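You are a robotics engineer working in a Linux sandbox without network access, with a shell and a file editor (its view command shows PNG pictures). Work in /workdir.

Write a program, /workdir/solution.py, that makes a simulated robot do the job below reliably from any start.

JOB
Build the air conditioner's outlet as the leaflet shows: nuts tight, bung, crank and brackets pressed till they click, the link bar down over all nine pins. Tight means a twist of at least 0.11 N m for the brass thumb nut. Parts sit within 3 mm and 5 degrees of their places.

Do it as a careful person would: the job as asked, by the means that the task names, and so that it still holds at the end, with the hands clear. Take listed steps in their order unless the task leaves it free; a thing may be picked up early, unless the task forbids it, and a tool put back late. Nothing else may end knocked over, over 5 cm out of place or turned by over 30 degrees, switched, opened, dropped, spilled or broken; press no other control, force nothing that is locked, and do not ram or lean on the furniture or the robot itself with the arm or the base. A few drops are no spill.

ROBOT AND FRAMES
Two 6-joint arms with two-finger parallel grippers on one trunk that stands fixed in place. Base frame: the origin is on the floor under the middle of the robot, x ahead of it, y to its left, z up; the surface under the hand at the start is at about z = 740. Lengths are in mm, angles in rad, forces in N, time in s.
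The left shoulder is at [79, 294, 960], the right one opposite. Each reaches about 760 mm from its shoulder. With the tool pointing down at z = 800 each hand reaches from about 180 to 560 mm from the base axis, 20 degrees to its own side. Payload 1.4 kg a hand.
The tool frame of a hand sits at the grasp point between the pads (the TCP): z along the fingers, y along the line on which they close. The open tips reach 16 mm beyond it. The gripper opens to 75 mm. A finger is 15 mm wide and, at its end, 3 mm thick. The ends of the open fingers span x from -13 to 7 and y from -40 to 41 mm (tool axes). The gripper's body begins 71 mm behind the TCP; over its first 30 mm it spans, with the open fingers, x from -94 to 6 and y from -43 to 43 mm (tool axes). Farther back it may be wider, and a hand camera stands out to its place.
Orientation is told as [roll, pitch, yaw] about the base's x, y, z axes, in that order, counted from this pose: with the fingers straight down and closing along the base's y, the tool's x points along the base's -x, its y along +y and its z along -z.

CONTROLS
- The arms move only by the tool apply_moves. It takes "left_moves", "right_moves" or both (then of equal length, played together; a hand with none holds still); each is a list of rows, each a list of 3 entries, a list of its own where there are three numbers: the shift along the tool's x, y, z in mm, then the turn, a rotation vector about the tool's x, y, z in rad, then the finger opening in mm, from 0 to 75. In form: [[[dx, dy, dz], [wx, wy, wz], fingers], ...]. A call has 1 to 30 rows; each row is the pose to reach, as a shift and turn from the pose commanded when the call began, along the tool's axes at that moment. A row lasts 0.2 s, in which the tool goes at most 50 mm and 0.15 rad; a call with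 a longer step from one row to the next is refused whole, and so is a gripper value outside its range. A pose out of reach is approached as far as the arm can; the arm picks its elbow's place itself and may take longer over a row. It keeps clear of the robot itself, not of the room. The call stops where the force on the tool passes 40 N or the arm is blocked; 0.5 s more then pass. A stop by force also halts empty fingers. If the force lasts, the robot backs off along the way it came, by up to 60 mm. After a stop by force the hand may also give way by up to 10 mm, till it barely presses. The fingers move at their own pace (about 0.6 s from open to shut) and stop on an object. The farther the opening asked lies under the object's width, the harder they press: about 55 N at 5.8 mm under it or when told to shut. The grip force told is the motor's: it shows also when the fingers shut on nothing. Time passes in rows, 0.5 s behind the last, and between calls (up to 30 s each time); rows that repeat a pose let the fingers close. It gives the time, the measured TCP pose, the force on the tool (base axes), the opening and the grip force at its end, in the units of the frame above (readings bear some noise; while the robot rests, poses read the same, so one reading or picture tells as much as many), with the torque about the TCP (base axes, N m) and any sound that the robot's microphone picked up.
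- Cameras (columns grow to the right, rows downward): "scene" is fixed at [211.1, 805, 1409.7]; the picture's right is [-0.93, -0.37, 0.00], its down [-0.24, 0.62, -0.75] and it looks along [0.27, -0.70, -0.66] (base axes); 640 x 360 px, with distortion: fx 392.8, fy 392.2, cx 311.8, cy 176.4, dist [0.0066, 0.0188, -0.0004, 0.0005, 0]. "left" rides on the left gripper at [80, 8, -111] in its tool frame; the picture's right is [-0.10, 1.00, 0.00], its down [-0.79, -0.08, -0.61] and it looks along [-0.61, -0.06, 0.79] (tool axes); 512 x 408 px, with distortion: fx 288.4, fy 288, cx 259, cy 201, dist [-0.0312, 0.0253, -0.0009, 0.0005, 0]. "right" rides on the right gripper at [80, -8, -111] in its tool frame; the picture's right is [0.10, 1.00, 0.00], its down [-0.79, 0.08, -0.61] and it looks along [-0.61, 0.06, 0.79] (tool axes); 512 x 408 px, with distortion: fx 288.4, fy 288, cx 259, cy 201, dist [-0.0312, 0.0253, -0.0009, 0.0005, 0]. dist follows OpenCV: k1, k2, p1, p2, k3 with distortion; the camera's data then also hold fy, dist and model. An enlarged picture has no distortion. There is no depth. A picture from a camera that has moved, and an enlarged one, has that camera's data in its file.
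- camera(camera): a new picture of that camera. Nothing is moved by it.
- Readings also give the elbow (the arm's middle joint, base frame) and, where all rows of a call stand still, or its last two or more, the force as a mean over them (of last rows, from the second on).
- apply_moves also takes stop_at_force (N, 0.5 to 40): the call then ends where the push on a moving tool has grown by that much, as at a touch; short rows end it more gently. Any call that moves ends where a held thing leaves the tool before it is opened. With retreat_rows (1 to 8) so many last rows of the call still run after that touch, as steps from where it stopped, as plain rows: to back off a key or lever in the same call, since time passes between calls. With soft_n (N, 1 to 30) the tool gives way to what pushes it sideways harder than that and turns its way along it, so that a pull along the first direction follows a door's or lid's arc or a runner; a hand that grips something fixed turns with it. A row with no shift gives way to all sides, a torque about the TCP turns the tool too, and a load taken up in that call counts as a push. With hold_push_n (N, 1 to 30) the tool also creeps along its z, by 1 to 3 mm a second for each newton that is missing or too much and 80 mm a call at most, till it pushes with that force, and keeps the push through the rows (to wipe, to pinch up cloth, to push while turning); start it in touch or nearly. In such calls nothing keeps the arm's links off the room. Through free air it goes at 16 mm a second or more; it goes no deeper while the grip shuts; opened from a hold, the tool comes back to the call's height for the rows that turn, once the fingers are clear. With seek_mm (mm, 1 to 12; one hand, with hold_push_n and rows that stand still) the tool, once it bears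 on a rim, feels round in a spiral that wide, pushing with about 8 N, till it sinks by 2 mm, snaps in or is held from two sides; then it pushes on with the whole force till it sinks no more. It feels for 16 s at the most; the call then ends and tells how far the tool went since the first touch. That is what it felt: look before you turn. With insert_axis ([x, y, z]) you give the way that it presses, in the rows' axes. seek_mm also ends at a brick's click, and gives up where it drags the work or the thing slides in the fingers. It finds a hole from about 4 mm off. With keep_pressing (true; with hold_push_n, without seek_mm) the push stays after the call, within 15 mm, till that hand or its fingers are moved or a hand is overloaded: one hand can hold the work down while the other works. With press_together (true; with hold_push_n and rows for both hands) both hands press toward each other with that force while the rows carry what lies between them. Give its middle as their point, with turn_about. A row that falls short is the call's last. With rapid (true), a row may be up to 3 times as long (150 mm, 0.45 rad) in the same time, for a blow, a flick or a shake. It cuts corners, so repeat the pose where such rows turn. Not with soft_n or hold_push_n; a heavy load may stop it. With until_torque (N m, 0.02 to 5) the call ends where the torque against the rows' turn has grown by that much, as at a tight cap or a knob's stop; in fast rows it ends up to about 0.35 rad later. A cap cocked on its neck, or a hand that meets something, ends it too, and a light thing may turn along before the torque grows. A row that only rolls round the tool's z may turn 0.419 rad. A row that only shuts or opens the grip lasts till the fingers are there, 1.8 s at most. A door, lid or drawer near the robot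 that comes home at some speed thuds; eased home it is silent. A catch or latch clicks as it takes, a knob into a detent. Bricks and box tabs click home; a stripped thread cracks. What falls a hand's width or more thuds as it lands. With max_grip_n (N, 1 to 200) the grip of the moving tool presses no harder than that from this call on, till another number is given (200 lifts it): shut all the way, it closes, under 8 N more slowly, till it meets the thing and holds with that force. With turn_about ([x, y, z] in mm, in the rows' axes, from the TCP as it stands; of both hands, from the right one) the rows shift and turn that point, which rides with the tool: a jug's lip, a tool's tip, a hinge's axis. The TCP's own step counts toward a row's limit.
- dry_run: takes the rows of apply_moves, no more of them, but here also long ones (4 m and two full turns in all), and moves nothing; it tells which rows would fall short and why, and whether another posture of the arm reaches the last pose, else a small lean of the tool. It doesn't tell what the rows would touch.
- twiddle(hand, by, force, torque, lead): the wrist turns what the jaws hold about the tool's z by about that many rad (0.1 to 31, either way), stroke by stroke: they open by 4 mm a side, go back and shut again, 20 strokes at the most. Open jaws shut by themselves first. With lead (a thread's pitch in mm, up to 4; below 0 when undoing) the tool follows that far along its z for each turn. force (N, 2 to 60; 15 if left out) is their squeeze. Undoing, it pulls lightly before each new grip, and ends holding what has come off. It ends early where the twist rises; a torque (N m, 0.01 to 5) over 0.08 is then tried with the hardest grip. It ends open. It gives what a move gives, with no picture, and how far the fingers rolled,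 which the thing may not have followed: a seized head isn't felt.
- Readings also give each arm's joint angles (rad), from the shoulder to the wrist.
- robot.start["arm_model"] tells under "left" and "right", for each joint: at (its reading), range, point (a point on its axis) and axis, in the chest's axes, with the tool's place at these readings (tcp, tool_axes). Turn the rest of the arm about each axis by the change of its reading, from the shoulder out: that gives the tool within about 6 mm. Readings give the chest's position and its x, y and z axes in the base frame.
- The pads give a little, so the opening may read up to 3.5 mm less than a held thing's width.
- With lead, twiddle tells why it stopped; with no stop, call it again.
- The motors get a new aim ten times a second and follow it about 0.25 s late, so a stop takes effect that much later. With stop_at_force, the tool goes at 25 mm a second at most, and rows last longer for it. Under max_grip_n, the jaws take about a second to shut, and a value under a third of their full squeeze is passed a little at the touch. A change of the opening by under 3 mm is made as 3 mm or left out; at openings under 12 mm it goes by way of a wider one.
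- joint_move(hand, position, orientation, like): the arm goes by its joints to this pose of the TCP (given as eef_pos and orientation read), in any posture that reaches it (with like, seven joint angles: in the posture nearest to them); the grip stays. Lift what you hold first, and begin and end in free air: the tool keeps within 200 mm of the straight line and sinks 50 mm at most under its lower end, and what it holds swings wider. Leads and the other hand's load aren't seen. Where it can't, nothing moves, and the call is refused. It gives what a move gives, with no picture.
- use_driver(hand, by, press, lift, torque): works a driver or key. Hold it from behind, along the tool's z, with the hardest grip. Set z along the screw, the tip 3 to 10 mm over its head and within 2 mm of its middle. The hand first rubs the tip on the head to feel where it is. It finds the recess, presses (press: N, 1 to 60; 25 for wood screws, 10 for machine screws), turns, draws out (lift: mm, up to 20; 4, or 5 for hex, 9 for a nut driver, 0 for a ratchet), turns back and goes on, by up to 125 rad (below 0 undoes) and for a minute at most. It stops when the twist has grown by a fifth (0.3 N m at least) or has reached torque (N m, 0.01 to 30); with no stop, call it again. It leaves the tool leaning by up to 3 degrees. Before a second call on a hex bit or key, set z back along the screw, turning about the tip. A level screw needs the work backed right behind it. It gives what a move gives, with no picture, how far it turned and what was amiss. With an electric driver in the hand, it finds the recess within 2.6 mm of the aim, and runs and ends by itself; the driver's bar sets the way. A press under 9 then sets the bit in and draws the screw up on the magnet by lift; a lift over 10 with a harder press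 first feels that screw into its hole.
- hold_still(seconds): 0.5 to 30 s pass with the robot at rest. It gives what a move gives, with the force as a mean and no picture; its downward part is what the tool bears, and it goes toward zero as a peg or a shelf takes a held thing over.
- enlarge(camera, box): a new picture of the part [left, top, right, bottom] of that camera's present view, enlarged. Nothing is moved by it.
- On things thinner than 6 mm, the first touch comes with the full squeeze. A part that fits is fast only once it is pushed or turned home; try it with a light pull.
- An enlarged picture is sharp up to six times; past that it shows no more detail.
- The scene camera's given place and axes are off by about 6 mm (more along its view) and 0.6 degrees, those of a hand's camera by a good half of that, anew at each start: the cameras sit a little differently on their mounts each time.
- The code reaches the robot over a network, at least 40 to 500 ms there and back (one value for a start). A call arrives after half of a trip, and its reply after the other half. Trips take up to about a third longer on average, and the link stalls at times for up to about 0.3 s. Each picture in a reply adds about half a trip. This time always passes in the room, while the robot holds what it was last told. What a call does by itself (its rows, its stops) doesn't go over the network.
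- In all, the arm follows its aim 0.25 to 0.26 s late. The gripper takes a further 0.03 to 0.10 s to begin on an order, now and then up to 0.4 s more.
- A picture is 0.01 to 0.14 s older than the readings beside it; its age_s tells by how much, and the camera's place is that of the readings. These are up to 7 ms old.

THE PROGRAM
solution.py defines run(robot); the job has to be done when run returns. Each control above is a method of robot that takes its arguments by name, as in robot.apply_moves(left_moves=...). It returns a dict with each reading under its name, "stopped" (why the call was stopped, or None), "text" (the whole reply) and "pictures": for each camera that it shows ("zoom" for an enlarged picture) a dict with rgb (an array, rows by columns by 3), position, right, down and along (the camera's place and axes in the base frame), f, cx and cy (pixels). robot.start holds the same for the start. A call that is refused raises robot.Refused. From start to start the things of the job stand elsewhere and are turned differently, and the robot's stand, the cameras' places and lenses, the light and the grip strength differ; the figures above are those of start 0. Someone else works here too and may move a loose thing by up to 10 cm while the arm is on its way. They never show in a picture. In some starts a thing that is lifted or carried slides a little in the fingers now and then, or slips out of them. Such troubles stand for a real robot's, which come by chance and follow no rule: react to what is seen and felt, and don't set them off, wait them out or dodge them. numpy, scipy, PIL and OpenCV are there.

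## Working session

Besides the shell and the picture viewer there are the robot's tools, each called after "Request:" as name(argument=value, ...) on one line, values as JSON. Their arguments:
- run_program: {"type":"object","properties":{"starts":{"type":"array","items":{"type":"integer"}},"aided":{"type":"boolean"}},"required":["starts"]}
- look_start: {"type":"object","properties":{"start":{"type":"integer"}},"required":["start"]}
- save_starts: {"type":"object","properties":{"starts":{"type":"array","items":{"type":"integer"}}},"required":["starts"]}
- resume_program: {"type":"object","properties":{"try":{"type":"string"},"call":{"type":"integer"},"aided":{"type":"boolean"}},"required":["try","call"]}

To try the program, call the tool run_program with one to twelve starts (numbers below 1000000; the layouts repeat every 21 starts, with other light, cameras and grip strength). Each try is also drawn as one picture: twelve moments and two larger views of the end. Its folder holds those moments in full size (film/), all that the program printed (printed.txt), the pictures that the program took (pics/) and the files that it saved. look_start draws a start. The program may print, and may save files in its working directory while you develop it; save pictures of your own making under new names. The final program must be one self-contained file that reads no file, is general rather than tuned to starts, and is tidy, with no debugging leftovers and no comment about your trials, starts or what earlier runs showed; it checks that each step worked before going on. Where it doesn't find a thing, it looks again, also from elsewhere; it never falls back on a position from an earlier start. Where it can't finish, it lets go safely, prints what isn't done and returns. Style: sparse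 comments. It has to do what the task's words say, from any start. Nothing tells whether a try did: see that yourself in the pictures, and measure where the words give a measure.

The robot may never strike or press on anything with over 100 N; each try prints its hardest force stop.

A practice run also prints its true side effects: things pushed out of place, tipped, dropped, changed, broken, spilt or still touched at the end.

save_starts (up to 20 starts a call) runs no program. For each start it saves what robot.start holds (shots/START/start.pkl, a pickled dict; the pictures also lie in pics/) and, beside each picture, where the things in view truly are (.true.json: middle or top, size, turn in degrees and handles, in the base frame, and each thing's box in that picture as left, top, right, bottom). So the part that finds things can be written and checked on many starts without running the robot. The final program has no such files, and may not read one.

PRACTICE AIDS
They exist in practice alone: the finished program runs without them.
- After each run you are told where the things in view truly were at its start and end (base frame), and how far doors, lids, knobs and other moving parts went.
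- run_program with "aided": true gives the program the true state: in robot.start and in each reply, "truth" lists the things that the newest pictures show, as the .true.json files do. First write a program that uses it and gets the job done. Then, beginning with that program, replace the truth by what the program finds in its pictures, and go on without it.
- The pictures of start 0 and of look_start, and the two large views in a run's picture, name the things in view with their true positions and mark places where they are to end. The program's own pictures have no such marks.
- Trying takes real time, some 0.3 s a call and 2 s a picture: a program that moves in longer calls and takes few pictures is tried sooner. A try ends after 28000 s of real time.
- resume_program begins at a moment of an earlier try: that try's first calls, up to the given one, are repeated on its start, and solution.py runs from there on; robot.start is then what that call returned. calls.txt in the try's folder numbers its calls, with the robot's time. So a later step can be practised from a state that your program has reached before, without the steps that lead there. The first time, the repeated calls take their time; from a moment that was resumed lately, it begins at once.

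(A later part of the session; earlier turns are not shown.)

```bash
cd /workdir; tail -c +29001 src/job.py
```

```text
, seat)):
            thing.seat, thing.lodged = None, sits is not None
            self.belief.put(thing, self.scene.base.T @ (guess if sits is None else sits), (1, 1, 1, 1, 1, 2), on=self.scene.base)
            raise Trouble('the %s does not sit in its place' % thing.kind.name)
        thing.seat = guess if sits is None else sits
        self.belief.forget(thing)

    def choose(self, kind, goal):
        """The loose part to take next, and a hand to look at it: one that lies on the base or will be hidden behind it goes first."""
        options = []
        for thing in self.scene.loose(kind):
            leg = self.planner.leg(thing, goal, detours=False)
            far = gap(thing.T, self.planner.world(goal))[0]
            in_way = any(t.kind is BASE and inside > -10 for t, inside in self.scene.beneath(thing.middle()))
            p, base = thing.middle(), self.scene.base.T
            behind = p[0] > base[0, 3] and abs(apply(inv(base), p)[0]) < BASE.high[0]
            hand = leg.hand if leg else nearest_hand(p)
            options.append(((leg.cost if leg else 50) + far / 500 - 200 * in_way - 100 * behind, thing, hand))
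        return min(options, key=lambda o: o[0])[1:]

    def fit(self, task):
        """Brings the task's part into its place; says False if the vanes must be seen to first."""
        kind, thing, troubles = task.kind, None, 0
        goal = Site(self.target(task), self.scene.base, task.entry, 0)
        spare = [t.seat for t in TASKS if t.kind is kind and t is not task and not self.occupant(t)]
        self.planner.shunned.clear()
        for _ in range(24):
            try:
                if kind is NUT and self.occupant(task):
                    self.tighten(self.occupant(task), task.seat)
                if self.done(task) or troubles > 8:
                    break
                if thing not in self.scene.things:
                    self.search(kind)
                    if not self.scene.loose(kind):
                        raise Trouble('no %s is to be seen' % kind.name)
                    thing, hand = self.choose(kind, goal)
                self.inspect(thing, hand)
                if kind is BAR:
                    end = min(apply(thing.T, [(-150, 0, 5), (150, 0, 5)]), key=lambda p: shoulder_distance(hand, p))
                    self.scene.sort_out(self.approach(hand, end).look(), thing)
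                leg = self.planner.leg(thing, goal, spare) or self.way_out(thing, goal, spare)
                if leg is None:
                    continue
                hand = leg.hand
                self.carry(thing, leg, spare)
                if leg.site is goal:
                    self.settle(hand, thing, raised(goal.T @ leg.onto, LEFT_AT[NUT] * (kind is NUT)), task.seat)
            except Trouble as trouble:
                print('again:', trouble)
                troubles += 1
                if thing and thing not in self.scene.things:
                    self.lost[kind].append(vec(*thing.middle()[:2], TABLE))
                    thing = None
                if kind is BAR and not (thing and thing.lodged) and not self.recheck(VANE):
                    return False
        if not self.done(task):
            raise Trouble('the %s could not be fitted' % kind.name)
        if all(self.occupant(t) for t in TASKS if t.kind is kind):
            for other in self.scene.loose(kind):
                self.scene.forget(other)
        return True

    def recheck(self, kind):
        """Parts that only stand in their holes may have been turned or lifted since; says whether all still sit."""
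        tasks = [t for t in TASKS if t.kind is kind]
        for task in tasks:
            thing = self.occupant(task)
            try:
                self.settle(self.busy[0], thing, thing.seat, task.seat)
            except Trouble as trouble:
                print('again:', trouble)
        return all(map(self.done, tasks))

    def assemble(self):
        """Takes the steps that are open; says whether the earlier ones have held."""
        for task in [t for t in TASKS if not self.done(t)]:
            if task.kind is BAR and not self.recheck(VANE) or not self.fit(task):
                return False
        return self.recheck(BAR)

    def run(self):
        try:
            self.use(None)
            self.survey(True)
            self.make_room()
            any(self.assemble() for _ in range(6))
        except (Trouble, self.refused) as trouble:
            print('stopped:', trouble)
        for task in TASKS:
            if not self.done(task):
                print('not done:', task.kind.name)
        self.use(None)


def run(robot):
    Job(robot).run()
```

```bash
cd /workdir; cat src/scene.py
```

```text
# ---------------------------------------------------------------- finding things

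GRID_X, GRID_Y, CELL = np.arange(60, 1000, 4.0), np.arange(-720, 800, 4.0), 4.0
Blob = collections.namedtuple('Blob', 'p mm patch middle known')


def colours(view, white):
    hue, sat, val = cv2.split(cv2.cvtColor((view.img / white).astype(np.float32), cv2.COLOR_RGB2HSV))
    hue = (hue + 30) % 360 - 30
    out = np.zeros(hue.shape, np.uint8)
    out[(sat < 0.1) | (sat < 0.25) & (hue > 15) & (hue < 105)] = PALE
    out[(hue >= 105) & (hue < 180) & (sat >= 0.1) & (sat < 0.4)] = MAT
    out[val < 0.3] = DARK
    # Mat and wood keep their tint in the shade.
    red, green, blue = cv2.split(cv2.GaussianBlur((view.img / white).astype(np.float32), (0, 0), 1.0))
    out[(val < 0.3) & (green - (red + blue) / 2 > 0.112 * (green + 0.02))] = MAT
    out[(hue > 17) & (hue < 40) & (sat > 0.3) & (val > 0.2) | (val < 0.3) & (red - blue > 0.35 * (red + 0.02))] = WOOD
    for colour, lo, hi, least in ((BRASS, 34, 62, 0.6), (ORANGE, 15, 28, 0.65), (ORANGE, 15, 26, 0.55), (RED, -15, 15, 0.5),
                                  (BLUE, 200, 230, 0.45)):
        out[(hue >= lo) & (hue < hi) & (sat > least) & (val > 0.06)] = colour
    # Brass that mirrors wood is as red as wood in the shade.
    _, patch = cv2.connectedComponents(((out == BRASS) | (hue >= 27) & (hue < 34) & (sat > 0.75) & (val > 0.06)).astype(np.uint8))
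    share = np.bincount(patch.ravel(), (out == BRASS).ravel()) / np.maximum(np.bincount(patch.ravel()), 1)
    out[share[patch] > 0.2] = BRASS
    return out


def plan_view(views, masks, z):
    """For each cell of the plane at height z, the share of the pictures whose mask covers it."""
    pts = np.stack(np.meshgrid(GRID_X, GRID_Y, [z], indexing='ij'), -1)[:, :, 0]
    share, weight = np.zeros((2,) + pts.shape[:2], np.float32)
    for view, mask in zip(views, masks):
        local = apply(inv(view.T), pts)
        uv = view.pixels(local)
        w = view.free(uv) * (local[..., 2] > 30) * (100 / np.linalg.norm(local, axis=2)) ** 3
        share += w * sample(mask.astype(np.float32), uv)
        weight += w
    return share / (weight + 1e-5)


def oblongs(share, length, width):
    """Places and headings at which an oblong of that size stands out, the plainest first."""
    n = int(math.hypot(length, width) / 2 / CELL) + 7
    x, y = np.meshgrid(*[np.arange(-n, n + 1) * CELL] * 2, indexing='ij')
    yaws = np.arange(0, math.pi, min(5 * DEG, width / length))
    worth = []
    for a in yaws:
        out = np.maximum(np.abs(x * math.cos(a) + y * math.sin(a)) - length / 2,
                         np.abs(y * math.cos(a) - x * math.sin(a)) - width / 2)
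        inside, ring = out < 0, (out > 4) & (out < 22)
        worth.append(cv2.filter2D(share, -1, inside / inside.sum() - ring / ring.sum(), borderType=cv2.BORDER_CONSTANT))
    which, worth = np.argmax(worth, 0), np.max(worth, 0)
    peaks = np.argwhere((worth == cv2.dilate(worth, disc(12))) & (worth > 0.25))
    peaks = sorted(map(tuple, peaks), key=lambda p: -worth[p])
    return [shift(GRID_X[i], GRID_Y[j]) @ rot_z(yaws[which[i, j]]) for i, j in peaks]


def level_pivot(kind, T):
    return pose(kind.middle, T[:3, :3].T)


class Scene:
    """What lies where, as far as the pictures have shown it."""

    def __init__(self, belief):
        self.belief, self.things, self.white, self.base = belief, [], {}, None
        self.bare, self.strange = np.zeros((2, len(GRID_X), len(GRID_Y)), bool)
        self.outline = oblong(GRID_X[0], GRID_X[-1], GRID_Y[0], GRID_Y[-1])
        self.mistaken = []

    def all(self, kind):
        return [t for t in self.things if t.kind is kind]

    def loose(self, kind):
        return [t for t in self.all(kind) if t.seat is None and not t.held]

    def missing(self, kind):
        return len(self.all(kind)) < kind.count

    def wanted(self, kind):
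        """Dark patches may pass for vanes, so a few more than there are can be taken in."""
        return len(self.all(kind)) < kind.count + 3 * (kind is VANE and bool(self.loose(kind)))

    def forget(self, thing):
        self.belief.forget(thing)
        if thing in self.things:
            self.things.remove(thing)

    def standing(self, but=None):
        for thing in self.things:
            if thing.seat is not None and thing is not but:
                thing.T = self.base.T @ thing.seat
        return [t for t in self.things if not t.held and t is not but]

    def paint(self, view):
        if view.colours is None:
            white = self.white.get(view.hand)
            white = np.percentile(view.img[~view.blocked], 93, axis=0) if white is None else white
            view.colours = colours(view, white)
            if not view.load and not any(self.missing(k) for k in KINDS if k.colour == PALE):
                # A vane that mirrors the light is as grey as a pale thing in the shade.
                grey = (view.colours == PALE) & ((view.img / white).max(2) < 0.43) & self.telling(view, PALE)
                for other in [t for t in self.standing() if t.kind.colour == PALE]:
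                    grey &= ~silhouette(other.kind.shape.solids, view, other.T, view.f[0] / 25)
                view.colours[grey] = DARK
        return view.colours

    def screens(self, view, thing, T):
        """The other things that may hide some of this one."""
        found = [(BEAM, np.eye(4))] * bool(min(view.T[0, 3], T[0, 3]) < 200)
        tool = view.T @ inv(self.belief.mount(view.hand))
        ray = apply(T, thing.kind.middle) - view.T[:3, 3]
        for other in self.standing(thing) + [t for t in [view.load] if t and t.held and t is not thing]:
            To = tool @ other.T if other.held else other.T
            d = apply(To, other.kind.middle) - view.T[:3, 3]
            beside = np.linalg.norm(d - ray * np.clip(d @ ray / (ray @ ray), 0, 1))
            if beside < other.kind.radius + thing.kind.radius and other.kind is not LEAFLET:
                found.append((other.kind.shape, To))
        return found

    def weigh(self, view, thing):
        view.T = self.belief.camera(view)
        self.paint(view)
        found = self.belief.match(view, thing, () if thing.held else self.screens(view, thing, thing.T))
        found.shown = found.amount > 8
        found.worth = found.score if found.shown and found.surprise < 60 else -1.0
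        return found

    def see(self, view, thing, least=0.55, slip=None):
        """Refines the thing's pose on this picture, if it shows there about as expected or has slipped that far."""
        found = self.weigh(view, thing)
        if slip and found.worth < (0.7 if thing.held else 0.85):
            origin = np.zeros(3) if thing.held else None
            with self.belief.trial():
                self.belief.loosen(thing, slip, origin)
                wider = self.weigh(view, thing)
            # The farther a held part is to have moved, the more of its edges must speak for that.
            gain = (1.12 + 0.03 * wider.surprise + 0.01 * np.linalg.norm(wider.update[2][3:]) / DEG) * thing.held
            if wider.worth > max(found.worth + 0.1, least, 0.6) and wider.worth * wider.amount > gain * found.worth * found.amount:
                self.belief.loosen(thing, slip, origin)
                found = wider
        found.good = found.worth >= least
        if found.good:
            self.belief.accept(view, found)
        return found

    def sort_out(self, view, bar):
        """Holes and knobs repeat along the link bar, so only a picture of its end tells how it lies."""
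        spread = (5, 2, 1, 0.5, 0.3, 0.5)

        def worth(T):
            with self.belief.trial():
                self.belief.put(bar, T, spread, T)
                found = self.weigh(view, bar)
                shown, blue = (mask & ~view.blocked for mask in (silhouette(BAR.shape.solids, view, found.T), view.colours == BLUE))
            return found.worth + (shown & blue).sum() / max((shown | blue).sum(), 1)

        poses = [bar.T @ shift(x) @ flip for flip in (np.eye(4), rot_z(math.pi)) for x in (0, -20, 20, -40, 40)]
        worths = np.array([worth(T) for T in poses])
        if worths.max() > max(worths[0] + 0.04, 1.0):
            self.belief.put(bar, poses[worths.argmax()], spread, bar.T)
        self.see(view, bar, 0.7)

    def find_large(self, kind, views, least=0.4, fallen=None):
        """Finds such a thing where it belongs, or where it has fallen onto something of that height."""
        thing = (self.all(kind) + [Thing(kind)])[0]
        masks = []
        for view in views:
            view.T = self.belief.camera(view)
            mask = (self.paint(view) == kind.colour) & self.telling(view, kind.colour)
            for other in self.standing(thing):
                if other.kind.colour == kind.colour and (other.kind is not LEAFLET or kind is not BASE):
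                    mask &= ~silhouette(other.kind.shape.solids, view, other.T, 3)
            masks.append(mask)
        aloft = kind in (BAR, LOUVRE)
        rest = TABLE + (15 * aloft if fallen is None else fallen)
        length, width = (420, 130) if kind is LEAFLET else (kind.high - kind.low)[:2]
        share = plan_view(views, masks, rest + (0 if kind is LEAFLET else min(kind.high[2], 15) / 2))
        if kind is LEAFLET:
            share = cv2.morphologyEx(share, cv2.MORPH_CLOSE, disc(4))
        places = oblongs(share, length, width)
        if kind in BOARDS and thing.T is not None:
            places = [T for T in places if np.linalg.norm((T - thing.T)[:2, 3]) < 140]
        laid = [t.T for t in self.all(BAR) + self.all(LOUVRE)]
        if kind is RACK and laid:
            between = shift(*np.mean(laid, 0)[:2, 3]) @ rot_z(heading(laid[0]))
            places = [T for T in places if gap(T, between)[0] < 110][:2] + [between]
        spread = (25, 25, 2, 2, 2, 4) if kind is LEAFLET else (14, 4, 5, 1.5, 1, 2) if aloft else (20, 20, 1.5, 0.5, 0.5, 4)
        spread, best = (spread if fallen is None else (14, 6, 7, 10, 4, 3)), None
        for place in places[:3] + [T @ shift(*aside) for T in places[:kind.colour == WOOD] for aside in circle(12, 4)]:
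            for flip in range(360 // kind.turn % 2 + 1):
                T = raised(place, rest) @ rot_z(flip * math.pi) @ shift(y=-width / 2 * (kind is LEAFLET))
                if thing.T is not None and kind.turn == 360 and T[:3, 0] @ thing.T[:3, 0] < 0 and not aloft:
                    continue
                shown = sorted(views, key=lambda v: -silhouette(kind.shape.solids, v, T)[~v.blocked].sum())[:2]
                candidate, agree, amount = Thing(kind), 0.0, 0.0
                with self.belief.trial():
                    self.belief.put(candidate, T, spread, T)
                    for view in shown:
                        found = self.belief.match(view, candidate, self.screens(view, thing, T))
                        agree, amount = agree + found.score * found.amount, amount + found.amount
                        if found.score > 0.5:
                            self.belief.accept(view, found)
                if agree / (amount + 10) > least:
                    least, best = agree / (amount + 10), candidate.T
            if least > 0.8:
                break
        if best is None:
            return None
        if aloft or kind is LEAFLET:
            self.belief.put(thing, best, (6, 4, 4, 1.5, 1, 1.5), best)
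        else:
            self.belief.put(thing, shift(*best[:2, 3], TABLE) @ rot_z(heading(best)), (10, 10, 0.2, 0.05, 0.05, 2))
        if thing not in self.things:
            self.things.append(thing)
        thing.worth = least
        return thing

    def beneath(self, p):
        """The things that parts can rest on, each with how far p lies within its outline."""
        boards = [t for t in self.things if t.kind in BOARDS]
        return [(t, (t.kind.high - np.abs(apply(inv(t.T), p)))[:2].min()) for t in boards]

    def floors(self, p):
        """The heights that a part near p may rest at, each with the height of the surface around it."""
        found, covered = [], False
        for thing, inside in self.beneath(p):
            x, y, _ = apply(inv(thing.T), p)
            top = TABLE + BOARDS[thing.kind]
            covered |= inside > 15
            if inside > -15:
                found.append((top, top))
                found += [(TABLE + z, top) for hx, hy, r, z in HOLLOWS.get(thing.kind, ())
                          if math.hypot(x - hx, y - hy) < r + 14]
        return found + [(TABLE, TABLE)] * (not covered)

    def borne(self, p, surface):
        """Whether a surface of that height lies open under p."""
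        boards = self.beneath(p)
        if surface == TABLE:
            return all(inside < 0 for _, inside in boards)
        return any(inside > -4 for _, inside in boards)

    def inside(self, p):
        return cv2.pointPolygonTest(np.float32(self.outline), (float(p[0]), float(p[1])), True)

    def table(self):
        cells = np.zeros(self.bare.shape, np.uint8)
        cv2.fillConvexPoly(cells, np.int32((self.outline - (GRID_X[0], GRID_Y[0])) / CELL)[:, ::-1], 1)
        return cv2.erode(cells, disc(1)) > 0

    def telling(self, view, colour):
        """The pixels at which a part of that colour would stand out."""
        mask = ~view.blocked
        if colour in (PALE, DARK):
            p = view.on_plane(np.stack(np.meshgrid(np.arange(view.w), np.arange(view.h)), -1), TABLE)
            if colour == PALE:
                mask &= sample(np.pad(self.table(), 1).astype(np.uint8), (p[..., 1::-1] - (GRID_Y[0], GRID_X[0])) / CELL + 1) > 0
            mask &= ~silhouette(BEAM.solids, view, np.eye(4), view.f[0] / 30)
        return mask

    def blobs(self, view, colour, but=None):
        """Patches of that colour, of a part's size, that no known thing accounts for."""
        paint, known = self.paint(view), self.telling(view, colour)
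        for other in self.standing(but):
            if other.kind.colour == colour:
                known &= ~silhouette(other.kind.shape.solids, view, other.T, view.f[0] / (25 if other.kind is LEAFLET else 110))
        mask = ((paint == colour) & known).astype(np.uint8)
        if colour == PALE:
            mask = cv2.morphologyEx(mask, cv2.MORPH_OPEN, disc(1 + view.f[0] / 700))
        found, masks = [], [(cv2.morphologyEx(mask, cv2.MORPH_CLOSE, disc(view.f[0] / 280)), 1.2)]
        for mask, thin in masks:
            n, index, stats, middles = cv2.connectedComponentsWithStats(mask)
            for i in np.flatnonzero(stats[1:, 4] > 20) + 1:
                p = view.on_plane(middles[i], TABLE + (35 if colour == DARK else 10))
                mm = apply(inv(view.T), p)[2] / view.f[0]
                area, length = stats[i, 4] * mm * mm, stats[i, 2:4].max() * mm
                if not 0 < mm * view.f[0] < 650 or self.inside(p) < -20 or not 70 < area < 6000:
                    continue
                if length > 85 and thin < 3:
                    # A part's patch may hang together with the line of some edge.
                    masks.append((cv2.morphologyEx(np.uint8(index == i), cv2.MORPH_OPEN, disc(max(thin / mm, 1))), thin + 1))
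                if area < 3500 and length < 100 and shoulder_distance(nearest_hand(p), p) < 800:
                    away = cv2.distanceTransform((index != i).astype(np.uint8), cv2.DIST_L2, 3)
                    ground = [MAT] + [t.kind.colour for t, inside in self.beneath(p) if inside > -40 and t.kind.colour != colour]
                    around = (away > 3) & (away < 4 + 8 / mm) & known
                    if around.any() and np.isin(paint[around], ground).mean() > (0.15 if colour == DARK else 0.3):
                        found.append(Blob(p, mm, index == i, middles[i], known))
        return found

    def identify(self, view, kind, blob, thing=None, leaning=False):
        """The pose of such a part that best explains the patch."""
        cut, uv = view.window(blob.middle, 1.5 * kind.radius / blob.mm, 56)
        target = sample(blob.patch.astype(np.float32), uv) > 0.5
        known = view.free(uv, 0) & (sample(blob.known.astype(np.float32), uv) > 0.5)
        well = silhouette([[apply(t.T, t.kind.shape.well)] for t in self.all(PARTS_BLOCK)], cut, np.eye(4))

        def centre(mask):
            return np.argwhere(mask).mean(0)[::-1] if mask.any() else vec(28, 28)

        def overlap(T, surface):
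            mask = silhouette(kind.shape.solids, cut, T, floor=surface)
            if well.any():
                mask |= silhouette(kind.shape.solids, cut, T) & well
            mask &= known
            return (mask & target).sum() / max((mask | target).sum(), 1), centre(mask)

        def guess(rest, yaw, floor, surface):
            z = floor + apply(rest, kind.middle)[2]
            T = shift(*view.on_plane(blob.middle, z)[:2], floor) @ rot_z(yaw * DEG) @ rest
            T = pose(cut.on_plane(aim, z) - cut.on_plane(overlap(T, surface)[1], z)) @ T
            bonus = 0.1 * min(blob.mm + 0.2, 1) * (rest[2, 2] > 0.99 and kind not in (CRANK, BRACKET))
            bonus -= 0.12 * (not leaning and not self.borne(apply(T, kind.middle), surface))
            return overlap(T, surface)[0] + bonus, bonus, T, (rest, yaw, floor, surface)

        aim = centre(target)
        guesses = [guess(rest, yaw, *floor) for rest in kind.rests + kind.leanings * leaning
                   for floor in self.floors(view.on_plane(blob.middle, TABLE + 8 + apply(rest, kind.middle)[2]))
                   for yaw in range(0, (kind.turn or 1) if abs(rest[2, 2]) > 0.99 else 360, 20)]
        guesses.sort(key=lambda g: -g[0])
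        best, tried = None, []
        outside, inside = (cv2.distanceTransform(m.astype(np.uint8), cv2.DIST_L2, 3) for m in (~blob.patch, blob.patch | ~blob.known))
        away = np.where(blob.known, np.where(blob.patch, 0.5 - inside, outside - 0.5), np.nan).astype(np.float32)
        screens = self.screens(view, thing or Thing(kind), guesses[0][2])
        for share, bonus, T, (rest, yaw, floor, surface) in guesses:
            if share < max(0.4, guesses[0][0] - 0.2) or len(tried) == 8:
                break
            if any(np.abs(T[:3, 1:] - other[:3, 1:]).max(0) @ (1, 1, 0.15) < 0.55 for other in tried):
                continue
            tried.append(T)
            spins = kind.turn or abs(T[2, 2]) < 0.9
            T = max((guess(rest, yaw + d * bool(spins), floor, surface) for d in (0, -7, 7)), key=lambda g: g[0])[2]
            spread = (6, 6, 7, 15, 15, 12) if leaning else (4, 4, 1.5, 1.5, 1.5, 12 if spins else 0.1)
            how = kind.shape, [view], T, spread, level_pivot(kind, T)
            near = fit(*how, np.maximum(kind.radius * vec(0.3, 0.2, 0.14, 0.1, 0.07) / blob.mm, 3), True,
                       screens=screens, away=away, floor=surface - 0.5).T
            near = max(T, near, key=lambda T: overlap(T, surface)[0])
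            reaches = [r for r in (14, 9, 6, 4) if r < 2.5 / blob.mm] + [3, 2, 2]
            found = fit(*how, reaches, dark=kind.dark, screens=screens, start=near)
            found.worth = overlap(found.T, surface)[0] + 0.6 * found.score + bonus
            if kind is MOTOR:
                shaft = silhouette(kind.shape.solids[-1:], view, found.T, 1)
                found.worth += 0.15 if (view.colours[shaft] == BRASS).sum() > 0.06 * shaft.sum() else -0.15
            found.rest, found.floor = rest, floor
            if best is None or found.worth > best.worth:
                best = found
        return best

    def taken(self, kind, T, but=None):
        """Whether a like part is known to be there."""
        p = apply(T, kind.middle)
        for other in [t for t in self.standing(but) if t.kind in SMALL and t.kind.colour == kind.colour]:
            sure = other.seat is not None or other in self.belief.things
            if np.linalg.norm((other.middle() - p)[:2 + sure]) < (0.4 if sure else 0.8) * kind.radius + 8 * (not sure):
                return True
        return False

    def find_small(self, views, leaning=False):
        """Adds the parts that are still missing."""
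        for view in views:
            view.T = self.belief.camera(view)
        for colour in sorted({k.colour for k in SMALL if self.wanted(k)}):
            patches = [(view, blob) for view in views for blob in self.blobs(view, colour)]
            finds = []
            for view, blob in sorted(patches, key=lambda vb: vb[1].mm):
                if any(f.worth > 1.3 and (silhouette(k.shape.solids, view, f.T) & blob.patch).sum() > 0.3 * blob.patch.sum()
                       for k, f in finds):
                    continue
                for kind in (k for k in SMALL if k.colour == colour and self.wanted(k)):
                    found = self.identify(view, kind, blob, leaning=leaning)
                    if found and found.score > 0.5 and self.inside(found.T[:3, 3]) > -8:
                        found.worth -= 0.002 * max(gap(found.T, self.base.T)[0] - 520, 0)
                        finds += [(kind, found)] * bool(found.worth > 0.9)
            for kind, found in sorted(finds, key=lambda kf: -kf[1].worth):
                thing = Thing(kind, found.T)
                mistaken = [p for k, p in self.mistaken if k is kind and np.linalg.norm(thing.middle() - p) < 0.8 * kind.radius + 8]
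                apart = all(np.linalg.norm((thing.middle() - t.middle())[:2]) > 35 for t in self.all(kind))
                least = min(0.9 + 0.2 * len(mistaken), 1.3) if self.missing(kind) else 1.25 + 0.2 * len(mistaken) if apart else np.inf
                if self.wanted(kind) and not self.taken(kind, found.T) and found.worth > least:
                    thing.worth = found.worth
                    self.things.append(thing)

    def gone(self, view, thing):
        """Whether the picture shows the thing's place without it."""
        mask = silhouette(thing.kind.shape.solids, view, thing.T)
        whole, (u, v) = mask.sum(), view.project(thing.middle())
        if not (0 < u < view.w and 0 < v < view.h and whole > 40):
            return False
        mask &= ~view.blocked
        for shape, T in self.screens(view, thing, thing.T):
            if T[2, 3] + shape.corners[:, 2].max() > TABLE + 26:
                mask &= ~silhouette(shape.solids[1:] if shape is BASE.shape else shape.solids, view, T)
        near = silhouette(thing.kind.shape.solids, view, thing.T, view.f[0] / 30 * (thing.kind in SMALL))
        return mask.sum() > 0.7 * whole and (near & (self.paint(view) == thing.kind.colour)).sum() < 0.2 * whole

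    def review(self, view):
        """Brings the scene up to date with one wide picture."""
        for board in [t for t in self.things if t.kind in (BASE, VANE_BLOCK, PARTS_BLOCK)]:
            if (silhouette(board.kind.shape.solids[:1], view, board.T) & ~view.blocked).sum() > 6000:
                self.see(view, board, 0.7)
        for thing in [t for kind in SMALL for t in self.loose(kind) if self.gone(view, t)]:
            self.forget(thing)
        self.find_small([view])

    def examine(self, view, thing):
        """Finds out anew, from a close picture, how a small part lies; its worth tells how plain that is."""
        kind = thing.kind
        blobs = [b for b in self.blobs(view, kind.colour, thing) if np.linalg.norm((b.p - thing.middle())[:2]) < kind.radius + 25]
        finds = []
        for leaning in (False, True):
            if all(f.worth < 1.35 for f in finds):
                for found in [f for f in (self.identify(view, kind, b, thing, leaning) for b in blobs) if f]:
                    found.worth -= 0.06 * leaning
                    finds += [found] * bool(found.worth > 0.95 and not self.taken(kind, found.T, thing))
        spin = 4 if kind.turn or abs(thing.T[2, 2]) < 0.9 else 0.1
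        ways, least, worth = [(thing.T, (6, 6, 1.5, 2, 2, 1.5 * spin), 0.0)], 0.62 if kind is MOTOR else 0.72, 0.0
        if finds:
            found = max(finds, key=lambda f: f.worth - 0.01 * gap(f.T, thing.T)[0])
            turn = found.T @ inv(found.rest)
            flat = shift(*turn[:2, 3], found.floor) @ rot_z(heading(turn)) @ found.rest
            stands = found.rest[2, 2] > 0.99
            spin, least, worth = 0.1 if stands and not kind.turn else 4, 0.55, found.worth
            ways = [(found.T, (4, 4, 5, 8, 8, spin), 0.0)]
            if any(found.rest is rest for rest in kind.rests):
                ways.append((flat, (4, 4, 0.4, 0.4, 0.4, spin) if stands else (4, 4, 0.7, 1.5, 1.5, spin), 0.07))
        if kind is MOTOR:
            ways += [(T @ rot_z(math.pi), *rest) for T, *rest in ways]
        scores = []
        for T, spread, bonus in ways:
            with self.belief.trial():
                self.belief.put(thing, T, spread)
                scores.append(self.see(view, thing, 0).score + bonus)
        T, spread, at_rest = ways[np.argmax(scores)]
        self.belief.put(thing, T, spread)
        thing.worth = worth if at_rest else min(worth, 1.0)
        return self.see(view, thing, least).good

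    def study(self, views):
        """Makes what it can of a set of pictures."""
        for view in views:
            if self.base is None:
                self.base = self.find_large(BASE, [view], 0.75)
                if self.base:
                    self.see(view, self.base)
        if self.base is None:
            return
        plates = {v: silhouette(BASE.shape.solids[:1], v, self.base.T) for v in views}
        for view in sorted(views, key=lambda v: -plates[v].sum()):
            view.T = self.belief.camera(view)
            plate = silhouette(BASE.shape.solids[:1], view, self.base.T) & ~view.blocked
            if plate.sum() > 2500 and self.see(view, self.base, 0.8).good and view.hand not in self.white:
                plate = silhouette(BASE.shape.solids[:1], view, self.base.T) & ~view.blocked
                self.white[view.hand] = np.percentile(view.img[plate], 70, axis=0)
            view.colours = None
        self.bare |= plan_view(views, [self.paint(v) == MAT for v in views], TABLE) > 0.6
        cells = np.argwhere(cv2.morphologyEx(self.bare.astype(np.uint8), cv2.MORPH_OPEN, disc(3)))
        if len(cells):
            self.outline = cv2.boxPoints(cv2.minAreaRect(np.float32(cells * CELL + (GRID_X[0], GRID_Y[0]))))
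        for kind in (LOUVRE, BAR, RACK, VANE_BLOCK, PARTS_BLOCK, LEAFLET):
            if not self.all(kind) and self.find_large(kind, views):
                for view in views:
                    self.see(view, self.all(kind)[0], 0.7)
        covered = plan_view(views, [~np.isin(self.paint(v), (MAT, DARK, 0)) for v in views], TABLE + 8) > 0.8
        self.find_small(views)
        covered = covered.astype(np.uint8)
        for thing in self.standing():
            cells = (apply(thing.T, thing.kind.shape.corners)[:, :2] - (GRID_X[0], GRID_Y[0])) / CELL
            hull = cv2.convexHull(np.int32(cells[:, ::-1]))
            cv2.fillConvexPoly(covered, hull, 0)
            cv2.polylines(covered, [hull], True, 0, 12)
        self.strange |= (cv2.morphologyEx(covered, cv2.MORPH_OPEN, disc(4)) > 0) & self.table()
```

```bash
cd /workdir; head -c 20000 src/plan.py
```

```text
# ---------------------------------------------------------------- room for the gripper

def skin(rings, step):
    """Points on the sides of a solid."""
    pts = []
    for a, b in zip(rings, rings[1:]):
        for t in np.linspace(0, 1, int(np.linalg.norm(b - a, axis=1).max() / step) + 2):
            ring = a + (b - a) * t
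            for p, q in zip(ring, np.roll(ring, -1, 0)):
                pts += list(np.linspace(p, q, int(np.linalg.norm(q - p) / step) + 1, endpoint=False))
    return np.array(pts)


def gripper_cloud():
    """Points on the shut gripper, the side that each opens to, and the grade of berth that it needs."""
    groups = [(skin(s, (4, 7, 12)[i % 3]), 1 - 2 * (i // 3), i % 3) for i, s in enumerate(finger_solids(0))]
    bulk = [block(-96, 8, -46, 46, -92, -52), block(-96, 8, -1, 1, -53, -52), block(-75, -13, -30, 30, -195, -92),
            [level(oblong(62, 86, -22, 22), -103), level(oblong(66, 98, -22, 22), -122), level(oblong(40, 80, -22, 22), -150)],
            block(0, 60, -8, 8, -128, -116)]
    groups += [(skin(s, 15), 0, 2) for s in bulk]
    return (np.vstack([g[0] for g in groups]).astype(np.float32),
            *(np.concatenate([np.full(len(g[0]), g[k]) for g in groups]) for k in (1, 2)))


CLOUD, CLOUD_SIDE, CLOUD_GRADE = gripper_cloud()
BERTHS = ((1, 0.8), (3, 2.5), (6, 7), (14, 22), (26, 28))


class Relief:
    """The height of what stands at each place, grown by each berth (sideways, upwards)."""

    def __init__(self, things, low=(-100, -760), high=(1020, 820), floor=TABLE, extra=None):
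        self.low = vec(*low)
        self.height = np.full(tuple(np.subtract(high, low)), floor, np.float32)
        for shape, T, grow in things:
            for rings, (normals, offsets) in zip(shape.solids, shape.hulls):
                normals = normals @ T[:3, :3].T
                self.add(apply(T, np.vstack(rings)), normals, offsets + normals @ T[:3, 3], grow)
            if shape.well is not None:
                cv2.fillConvexPoly(self.height, np.int32((apply(T, shape.well)[:, :2] - self.low)[:, ::-1] * 16), TABLE + 4, shift=4)
        if extra is not None:
            self.height = np.maximum(self.height, extra(self))
        grown, maps, last = self.height, [], 0
        for aside, above in BERTHS:
            grown, last = cv2.dilate(grown, disc(aside - last)), aside
            maps.append(grown + above)
        self.maps = np.array(maps)

    def add(self, corners, normals, offsets, grow):
        at = np.clip(np.floor(corners[:, :2].min(0) - self.low - grow - 1), 0, None).astype(int)
        to = np.clip(np.ceil(corners[:, :2].max(0) - self.low + grow + 2), 0, None).astype(int)
        part = self.height[at[0]:to[0], at[1]:to[1]]
        if part.size:
            mask = np.zeros(part.shape, np.uint8)
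            cv2.fillConvexPoly(mask, cv2.convexHull(np.int32((corners[:, :2] - self.low - at)[:, ::-1] * 16)), 1, shift=4)
            top, roofs = np.full(part.shape, -1e4, np.float32), normals[:, 2] > 0.3
            planes = (offsets[roofs] - (np.argwhere(mask) + self.low + at) @ normals[roofs, :2].T) / normals[roofs, 2]
            top[mask > 0] = planes.min(1, initial=corners[:, 2].max())
            np.maximum(part, cv2.dilate(top, disc(grow)), part)

    @contextlib.contextmanager
    def lowered(self, by):
        """For a while, the fingertips may come that much too low."""
        self.maps[0] -= by
        yield
        self.maps[0] += by

    def cells(self, pts):
        i = np.clip((pts[..., :2] - (self.low - 0.5).astype(np.float32)).astype(np.int32), 0, np.array(self.height.shape) - 1)
        return i[..., 0], i[..., 1]

    def over(self, pts, grade):
        """How far the lowest of the points lies over its berth."""
        return (pts[..., 2] - self.maps[(grade,) + self.cells(pts)]).min(-1)

    def room(self, Ts, openings, more=0, least=0):
        """The same for the gripper at each of the tool poses."""
        out = np.zeros(len(Ts))
        grade = np.clip(CLOUD_GRADE + more, least, len(BERTHS) - 1)
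        for i in range(0, len(Ts), 500):
            T = Ts[i:i + 500].astype(np.float32)
            half = (np.broadcast_to(openings, len(Ts))[i:i + 500, None, None] * CLOUD_SIDE[:, None] / 2).astype(np.float32)
            out[i:i + 500] = self.over(CLOUD @ T[:, :3, :3].transpose(0, 2, 1) + T[:, None, :3, 3] + half * T[:, None, :3, 1], grade)
        return out


# ---------------------------------------------------------------- grips

ALL_ROUND = range(0, 180, 15)
STANDING, LYING = np.eye(4), rot_y(math.pi / 2)
NUT_GRIP, NUT_OPENING = 9.8, 29.0
PADS = (((0, 0, 8.5), 0.0), ((1, 0, 12.5), 0.3), ((3, 0, 14), 0.8))
# Where a part can be held: the point between the pads, about how wide it is there,
# the headings of the closing line in the given axes, and a cost.
HOLDS = {
    BUNG: [((0, 0, 13.5), 17, STANDING, [90], 0), ((0, 0, 15), 17, STANDING, [90], 0.3)],
    NUT: [((0, 0, NUT_GRIP), 19.8, STANDING, [90], 0)],
    MOTOR: [((0, 0, z), 28.2, STANDING, range(60, 121, 10), c) for z, c in ((11, 0), (15.5, 0.6))] +
           [((0, 0, 27.5), 5, STANDING, ALL_ROUND, 2)],
    CRANK: [((0, 0, z), 13, STANDING, (0, 30, 60, 84, 96, 120, 150), 0) for z in (13, 17, 21, 29)] + [((0, 0, 17.5), 35, LYING, [0], 2)] +
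           [((x, 7.55, 32), 28.1, STANDING, [90], 1.2 + abs(x) / 3) for x in (-1, 0, 1)],
    BRACKET: [((x, 0, z), 30, STANDING, [90], abs(x) / 5) for x in (-2, 0, 2) for z in (19, 28)] +
             [((0, y, z), 11.8, STANDING, [0], c) for y, z, c in ((0, 18, 0), (10, 28, 0.5), (-10, 28, 0.5))] +
             [((x, y * s, z), w, LYING, [90 + a * s for a in angles], 2) for x in (-1.5, 1.5) for s in (1, -1)
              for y, z, w, angles in ((0, 22.6, 38.5, (30, 40)), (2.6, 18.2, 41.5, (53, 63)), (7, 17.5, 35, (90,)))],
    VANE: [((0, y, z), 2.5, STANDING, [0], abs(y) / 30) for y, z in ((2, 46), (-3, 42), (-8, 40), (-13, 38), (-18, 35), (11, 42), (15, 36))] +
          [((0, 17, z), 4.4, STANDING, ALL_ROUND, 7) for z in (60, 62.3)] +
          [((0, -1.7, z), 46.2, STANDING, [90], 1.5) for z in (25, 35)] + [((0, 0, 4.5), 7.8, STANDING, range(0, 180, 30), 3)] +
          [((x * s, -1.7, 23), 46.2, STANDING, [90 + 5 * s], 2 + x / 2) for s in (1, -1) for x in (-1.5, -0.5, 0.5, 1.5, 2.5)],
    BAR: [((x, 0, z), w, STANDING, [a], c + abs(x) / 45) for x in (-111.5, -31.5, 48.5)
          for z, w, a, c in ((6, 13.9, 90, 0), (9, 23.4, 0, 0.6), (10, 23.4, 0, 1))],
    LOUVRE: [((x, 0, 1), 42, STANDING, [90], abs(x) / 40) for x in range(-100, 101, 5)],
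    BASE: [((x, RAIL_Y, 11), 22, STANDING, [90], abs(x) / 100) for x in range(-165, 100, 40)] +
          [((x, 61.8, 15), 3.2, STANDING, [90], 0.5 + abs(x) / 100) for x in range(-165, 100, 40)] +
          [((x, y, 11), 18, STANDING, [0], 2.5) for x, y in SOCKETS]}
SPARES = (14.0, 9.0, 6.0, 4.5)
# How far over its seat a part may be when the fingers open.
LEFT_AT = {BUNG: -1.5, MOTOR: 1.5, NUT: 5.0, CRANK: -1.0, VANE: 1.0, BAR: 1.0, BRACKET: -1.5, LOUVRE: 1.0}


class Grips:
    """Every way to hold a kind of part, as tool poses in the part's axes."""

    def __init__(self, kind):
        self.kind, self._clear = kind, {}
        rows = []
        for centre, nominal, axes, headings, cost in HOLDS[kind]:
            pts = kind.shape.points[np.linalg.norm(kind.shape.points - centre, axis=1) < 130]
            for yaw in [a - 90 + flip for a in headings for flip in (0, 180)[:2 if kind.turn == 360 else 1]]:
                for pitch in sorted({*range(-180, 180, 10), -135, -45, 45, 55, 65, 135}) if kind in SMALL else range(-50, 51, 5):
                    for pad, extra in PADS:
                        G = pose(centre) @ axes @ aimed((0, 0, 0), yaw, pitch) @ pose(-vec(*pad))
                        local = apply(inv(G), pts)
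                        near = local[np.abs(local[:, 1]) < nominal / 2 + 25]
                        low, high = self.shut(near)
                        if abs(high - low - nominal) < 1.2:
                            extra += 1.5 * any(abs(np.ptp(self.shut(near - 2 * way)) - nominal) > 1.2 for way in (UP, -G[2, :3]))
                            G = G @ shift(y=(low + high) / 2)
                            span = 2 * np.abs(local[:, 1] - (low + high) / 2).max()
                            rows.append((G, high - low, span, apply(G, pad), cost + extra))
        self.G, self.width, self.span, self.centre, self.cost = map(np.array, zip(*rows))

    @staticmethod
    def rim(pts):
        """How far the points lie within the fingers' outline, as seen along the closing line."""
        x, _, z = pts.T
        return np.minimum(np.minimum(16 - z, 7 - x), (x - np.interp(z, (-54, -33, -11.4, 16), (-96, -49, -26, -5.5))) * 0.8)

    @staticmethod
    def shut(pts):
        """Where the two pads meet these points, if they do so well inside their rims and nothing else is met."""
        (_, y, z), rim = pts.T, Grips.rim(pts)
        pad = (rim > 1.2) & (z > -11)
        if not pad.any():
            return 0, 0
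        low, high = y[pad].min(), y[pad].max()
        out = np.maximum(low - y, y - high)
        met = (rim > -0.6) & (z > -95) & (out > np.interp(z, (-50, -49, -33, -11.4), (-99, 3, 2, 0.5)))
        return (0, 0) if met.any() else (low, high)

    def clear(self, T):
        """For each grip, the width that the fingers must open past to come down over the part at T; inf if none will do."""
        key = tuple(np.round(T[2, :3], 2))
        if key not in self._clear:
            R = pose(R=T[:3, :3])
            Ts, clear = R @ self.G, np.full(len(self.G), np.inf)
            own = Relief([(self.kind.shape, R, 0)], (-240, -240), (240, 240), -1000)
            for widths in (self.width, self.span):
                k = np.flatnonzero((Ts[:, 2, 2] < -0.3) & (np.abs(Ts[:, 2, 1]) < 0.45) & (clear == np.inf) & (widths < 62))
                k = k[own.room(Ts[k], widths[k] + SPARES[2]) > 0]
                clear[k] = widths[k]
            self._clear[key] = clear
        return self._clear[key]


def fingertip_poses():
    """Tool poses that bring the lowest point of the fingertips to the origin, and the opening in each."""
    rows = []
    for yaw, pitch, (roll, opening), side in itertools.product(range(-180, 180, 15), (-30, -15, 0, 15, 30, 40, 48, 55),
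                                                               ((3, 0), (25, 0), (40, 0), (52, 0), (58, 30), (65, 30)), (1, -1)):
        R = aimed((0, 0, 0), yaw, pitch, roll * side)
        tips = apply(R, (CLOUD + np.outer(CLOUD_SIDE, (0, opening / 2, 0)))[CLOUD[:, 2] > 10])
        rows += [(pose(-tips[tips[:, 2].argmin()]) @ R, opening)] * (tilt(R) < 70 * DEG)
    return map(np.array, zip(*rows))


def upright(kind, T):
    """A round part's pose, spun so that its x leans up as far as it can."""
    return T @ rot_z(math.atan2(T[2, 1], T[2, 0])) if kind.turn == 0 and abs(T[2, 2]) < 0.95 else T


def likenesses(kind):
    return [rot_z(a * DEG) for a in range(0, 360, kind.turn or 15)]


Site = collections.namedtuple('Site', 'T anchor entry cost')
Leg = collections.namedtuple('Leg', 'hand G width centre site onto cost first_clear last_clear index')


class Planner:
    """Finds grips, places to change the grip at, and ways through the air."""

    def __init__(self, scene):
        self.scene, self.belief, self.grips, self.shunned = scene, scene.belief, functools.lru_cache(Grips), []
        feet = Shape([rod(64, 800, 1400, root(hand)[:2]) for hand in SIDE], step=500)
        self.body = Relief([(BEAM, np.eye(4), 0), (feet, np.eye(4), 0)], high=(200, 820), floor=0)

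    def relief(self, but=None):
        things = [(BEAM, np.eye(4), 0)]
        for t in sorted(self.scene.standing(but), key=lambda t: t.kind not in BOARDS):
            known = t.seat is not None or t in self.belief.things
            things.append((t.kind.shape, t.T, 8 if t.kind is LEAFLET else 0 if known else 4))
        return Relief(things, extra=self.strange)

    def spread(self, relief, grid):
        """A map on the scene's coarse grid, brought to the relief's."""
        M = np.array([[CELL, 0, GRID_Y[0] - relief.low[1]], [0, CELL, GRID_X[0] - relief.low[0]]])
        return cv2.warpAffine(grid.astype(np.uint8), M, relief.height.shape[::-1]) > 0

    def strange(self, relief):
        """Things that are no part of the job are given a hand's width."""
        return TABLE + np.float32(45) * self.spread(relief, self.scene.strange)

    def postures(self, hand, Ts):
        x = self.belief.x[self.belief.part(hand)]
        return joints(hand, inv(about(root(hand), x[Belief.ROOT])) @ Ts) - x[:6]

    def reach(self, hand, Ts, rise=45):
        return np.minimum(slack(self.postures(hand, Ts)), slack(self.postures(hand, raised(Ts, rise))))

    def allowed(self, hand, Ts, openings):
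        """Whether the robot, which goes by its own readings, takes these poses to be clear of its body."""
        ok = Ts[:, 0, 3] > 340
        k = np.flatnonzero(~ok)
        if len(k):
            read = np.array([forward(hand, q) for q in self.postures(hand, Ts[k])])
            ok[k] = self.body.room(read, np.broadcast_to(openings, len(Ts))[k], least=2) > 0
        return ok

    def price(self, relief, hand, Ts, widths, clears, weight=1.0):
        """What it costs to hold something with each of these tool poses; inf where it can't be done."""
        ease = self.reach(hand, Ts)
        cost = weight * (np.arccos(np.clip(-Ts[:, 2, 2], -1, 1)) / 0.75) ** 2 + np.interp(ease, (0.045, 0.1, 0.17), (2.3, 0.6, 0))
        cost[ease < 0.045] = np.inf
        for openings, more, fine in ((clears + SPARES[3], 0, np.inf), (widths, 0, np.inf), (clears + SPARES[2], 0, 1.0),
                                     (clears + SPARES[0], 0, 0.5), (clears + SPARES[1], 1, 0.7)):
            k = np.flatnonzero(cost < np.inf)
            cost[k[relief.room(Ts[k], openings[k], more) < 0]] += fine
        k = np.flatnonzero(cost < np.inf)
        cost[k[~self.allowed(hand, Ts[k], clears[k] + SPARES[0])]] = np.inf
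        return cost

    def prices(self, relief, kind, T, only=None, weight=1.0):
        """For each hand and grip, the price with the part at T and which likeness of it has that."""
        grips, like = self.grips(kind), np.array(likenesses(kind))
        cost = np.full((len(SIDE), len(grips.G), len(like)), np.inf)
        clears = np.array([grips.clear(T @ S) for S in like]).T
        for h, hand in enumerate(SIDE):
            g, s = np.nonzero((clears < np.inf) & (True if only is None else only[h][:, None]))
            if len(g) and shoulder_distance(hand, T[:3, 3]) < 800:
                cost[h, g, s] = self.price(relief, hand, T @ like[s] @ grips.G[g], grips.width[g], clears[g, s], weight)
        return cost.min(2), cost.argmin(2)

    def possible(self, arm, T, give):
        """Whether the tool can go there with what it holds, or stops short by no more than give."""
        return self.reach(arm.hand, T[None], 20)[0] > 0.005 and self.relief().room(T[None], arm.grip_width)[0] > -give

    def opening(self, thing, T, clear):
        """How wide the fingers may open around the part with the tool at T."""
        relief = self.relief(thing)
        return min(clear + next((s for s in SPARES if relief.room(T[None], clear + s)[0] > 0), SPARES[-1]), 75)

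    def way(self, arm, goal, opening):
        """Postures that lead up, across and down to the goal."""
        relief, hand, widest = self.relief(), arm.hand, max(opening, arm.width)

        def room(Ts):
            over = relief.room(Ts, widest, 4)
            if arm.held:
                load = apply(arm.held.T, arm.held.kind.shape.points[::5])
                over = np.minimum(over, relief.over(load @ Ts[:, :3, :3].transpose(0, 2, 1) + Ts[:, None, :3, 3], 4))
            return over

        def within(q):
            return np.clip(q, Q_LOW + 0.035, Q_HIGH - 0.035)

        ends = np.array([arm.pose(), goal])
        if gap(*ends)[0] > 45:
            # A long way leads over anything that may stand there unseen.
            relief.maps[4] = np.maximum(relief.maps[4], TABLE + 80)
        up, down = ([within(joints(hand, arm.aim(raised(T, rise)))) for rise in np.linspace(0, need, math.ceil(need / 25) + 1)]
                    for T, need in zip(ends, np.clip(-room(ends), 0, 150)))
        best = None
        for back, out in ((0, 0), (0.1, 0), (0, 0.25), (0.2, 0), (0.1, 0.45), (0.35, 0), (0.3, 0.45), (0.5, 0)):
            across = within(np.linspace(up[-1], down[-1], 24) - vec(0, back, out, -out / 2, 0, 0))
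            read = np.array([forward(hand, q) for q in across])
            true = read @ np.array([self.belief.error(hand, q) for q in across])
            worst = min(room(true).min() + 8, self.body.room(read, widest, least=2).min())
            if slack(across).min() > -0.01 and (best is None or worst > best[0]):
                best = worst, list(across[[0, -1]]) * bool(back + out)
                if worst > 0:
                    break
        return up[1:] + (best[1] if best else []) + down[::-1]

    def vantages(self, hand, p, wide):
        """Tool poses from which the camera has a free view of p, each from another side, the best first."""
        relief, eye = self.relief(), self.belief.mount(hand)[:3, 3]
        rows = [(aimed(p, yaw, pitch) @ pose(-vec(*spot)), cost + abs(pitch - 15) / 40)
                for spot, cost in (((15, 0, 70), 1.5 * wide), ((20, 0, 130), 0.7), ((60, 0, 200), 1.8 - wide))
                for yaw in range(-180, 180, 20) for pitch in range(-20, 61, 10)]
        Ts, cost = map(np.array, zip(*rows))
        q = self.postures(hand, Ts)
        cost += 0.25 * np.abs(q[:, 5]) + 8 * np.maximum(0.2 - slack(q), 0)
        ok = slack(q) > 0.08
        ok[ok] = relief.room(Ts[ok], 75, 3) > 0
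        ok[ok] = self.allowed(hand, Ts[ok], 85)
        rays = Ts[:, :3, :3] @ eye + Ts[:, :3, 3] - p
        cost += 2 * (relief.over(p + rays[:, None] * np.linspace(0.2, 1, 25)[:, None], 3) < -22)
        chosen = []
        for i in np.flatnonzero(ok)[np.argsort(cost[ok])]:
            chosen += [i] * all(unit(rays[i]) @ unit(rays[j]) < 0.92 for j in chosen)
        return list(Ts[chosen[:4]])

    def pull(self, thing, moves):
        """The hand, the opening, a pose in which a fingertip bears on the thing, and the first of the moves that it can make."""
        relief, own = self.relief(thing), Relief([(thing.kind.shape, thing.T, 0)], floor=0)
        pts, (turns, openings) = apply(thing.T, thing.kind.shape.points), fingertip_poses()
        middle, steps = vec(*pts.mean(0)[:2], pts[:, 2].max()), np.arange(-8, 9) * 2.5
        spots = np.array([shift(x, y) for x in steps for y in steps])
        options = []
        for hand in SIDE:
            near = middle + 8 * unit((root(hand) - middle) * (1, 1, 0))
            cost = self.price(relief, hand, pose(near) @ turns, openings, openings - SPARES[3])
            for k in [k for k in np.argsort(cost)[:40] if cost[k] < np.inf]:
                Ts, widths = pose(middle) @ spots @ turns[k], np.full(len(spots), openings[k])
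                touch = np.float32(-own.room(Ts, widths) - BERTHS[0][1]).reshape(len(steps), -1)
                sink = np.minimum(touch - cv2.erode(touch, np.ones((3, 3))), 20).ravel()
                Ts[:, 2, 3] += touch.ravel()
                good = (sink < 2.5) & (touch.ravel() > -5)
                Ts, widths = Ts[good], widths[good]
                total = self.price(relief, hand, Ts, widths, widths - SPARES[3], 0.5)
                total += np.linalg.norm(spots[good, :2, 3], axis=1) / 5 + sink[good] / 3
                options += [(total[i], hand, Ts[i], openings[k]) for i in np.argsort(total)[:3] if total[i] < np.inf]
        for move in moves[:12]:
            for _, hand, T, opening in sorted(options, key=lambda o: o[0]):
                Ts = np.array([pose(move * share) @ T for share in (0, 0.25, 0.5, 0.75, 1)])
                if self.reach(hand, Ts).min() > 0.03 and relief.room(Ts, opening).min() > 1.5:
                    return hand, opening, T, m
```

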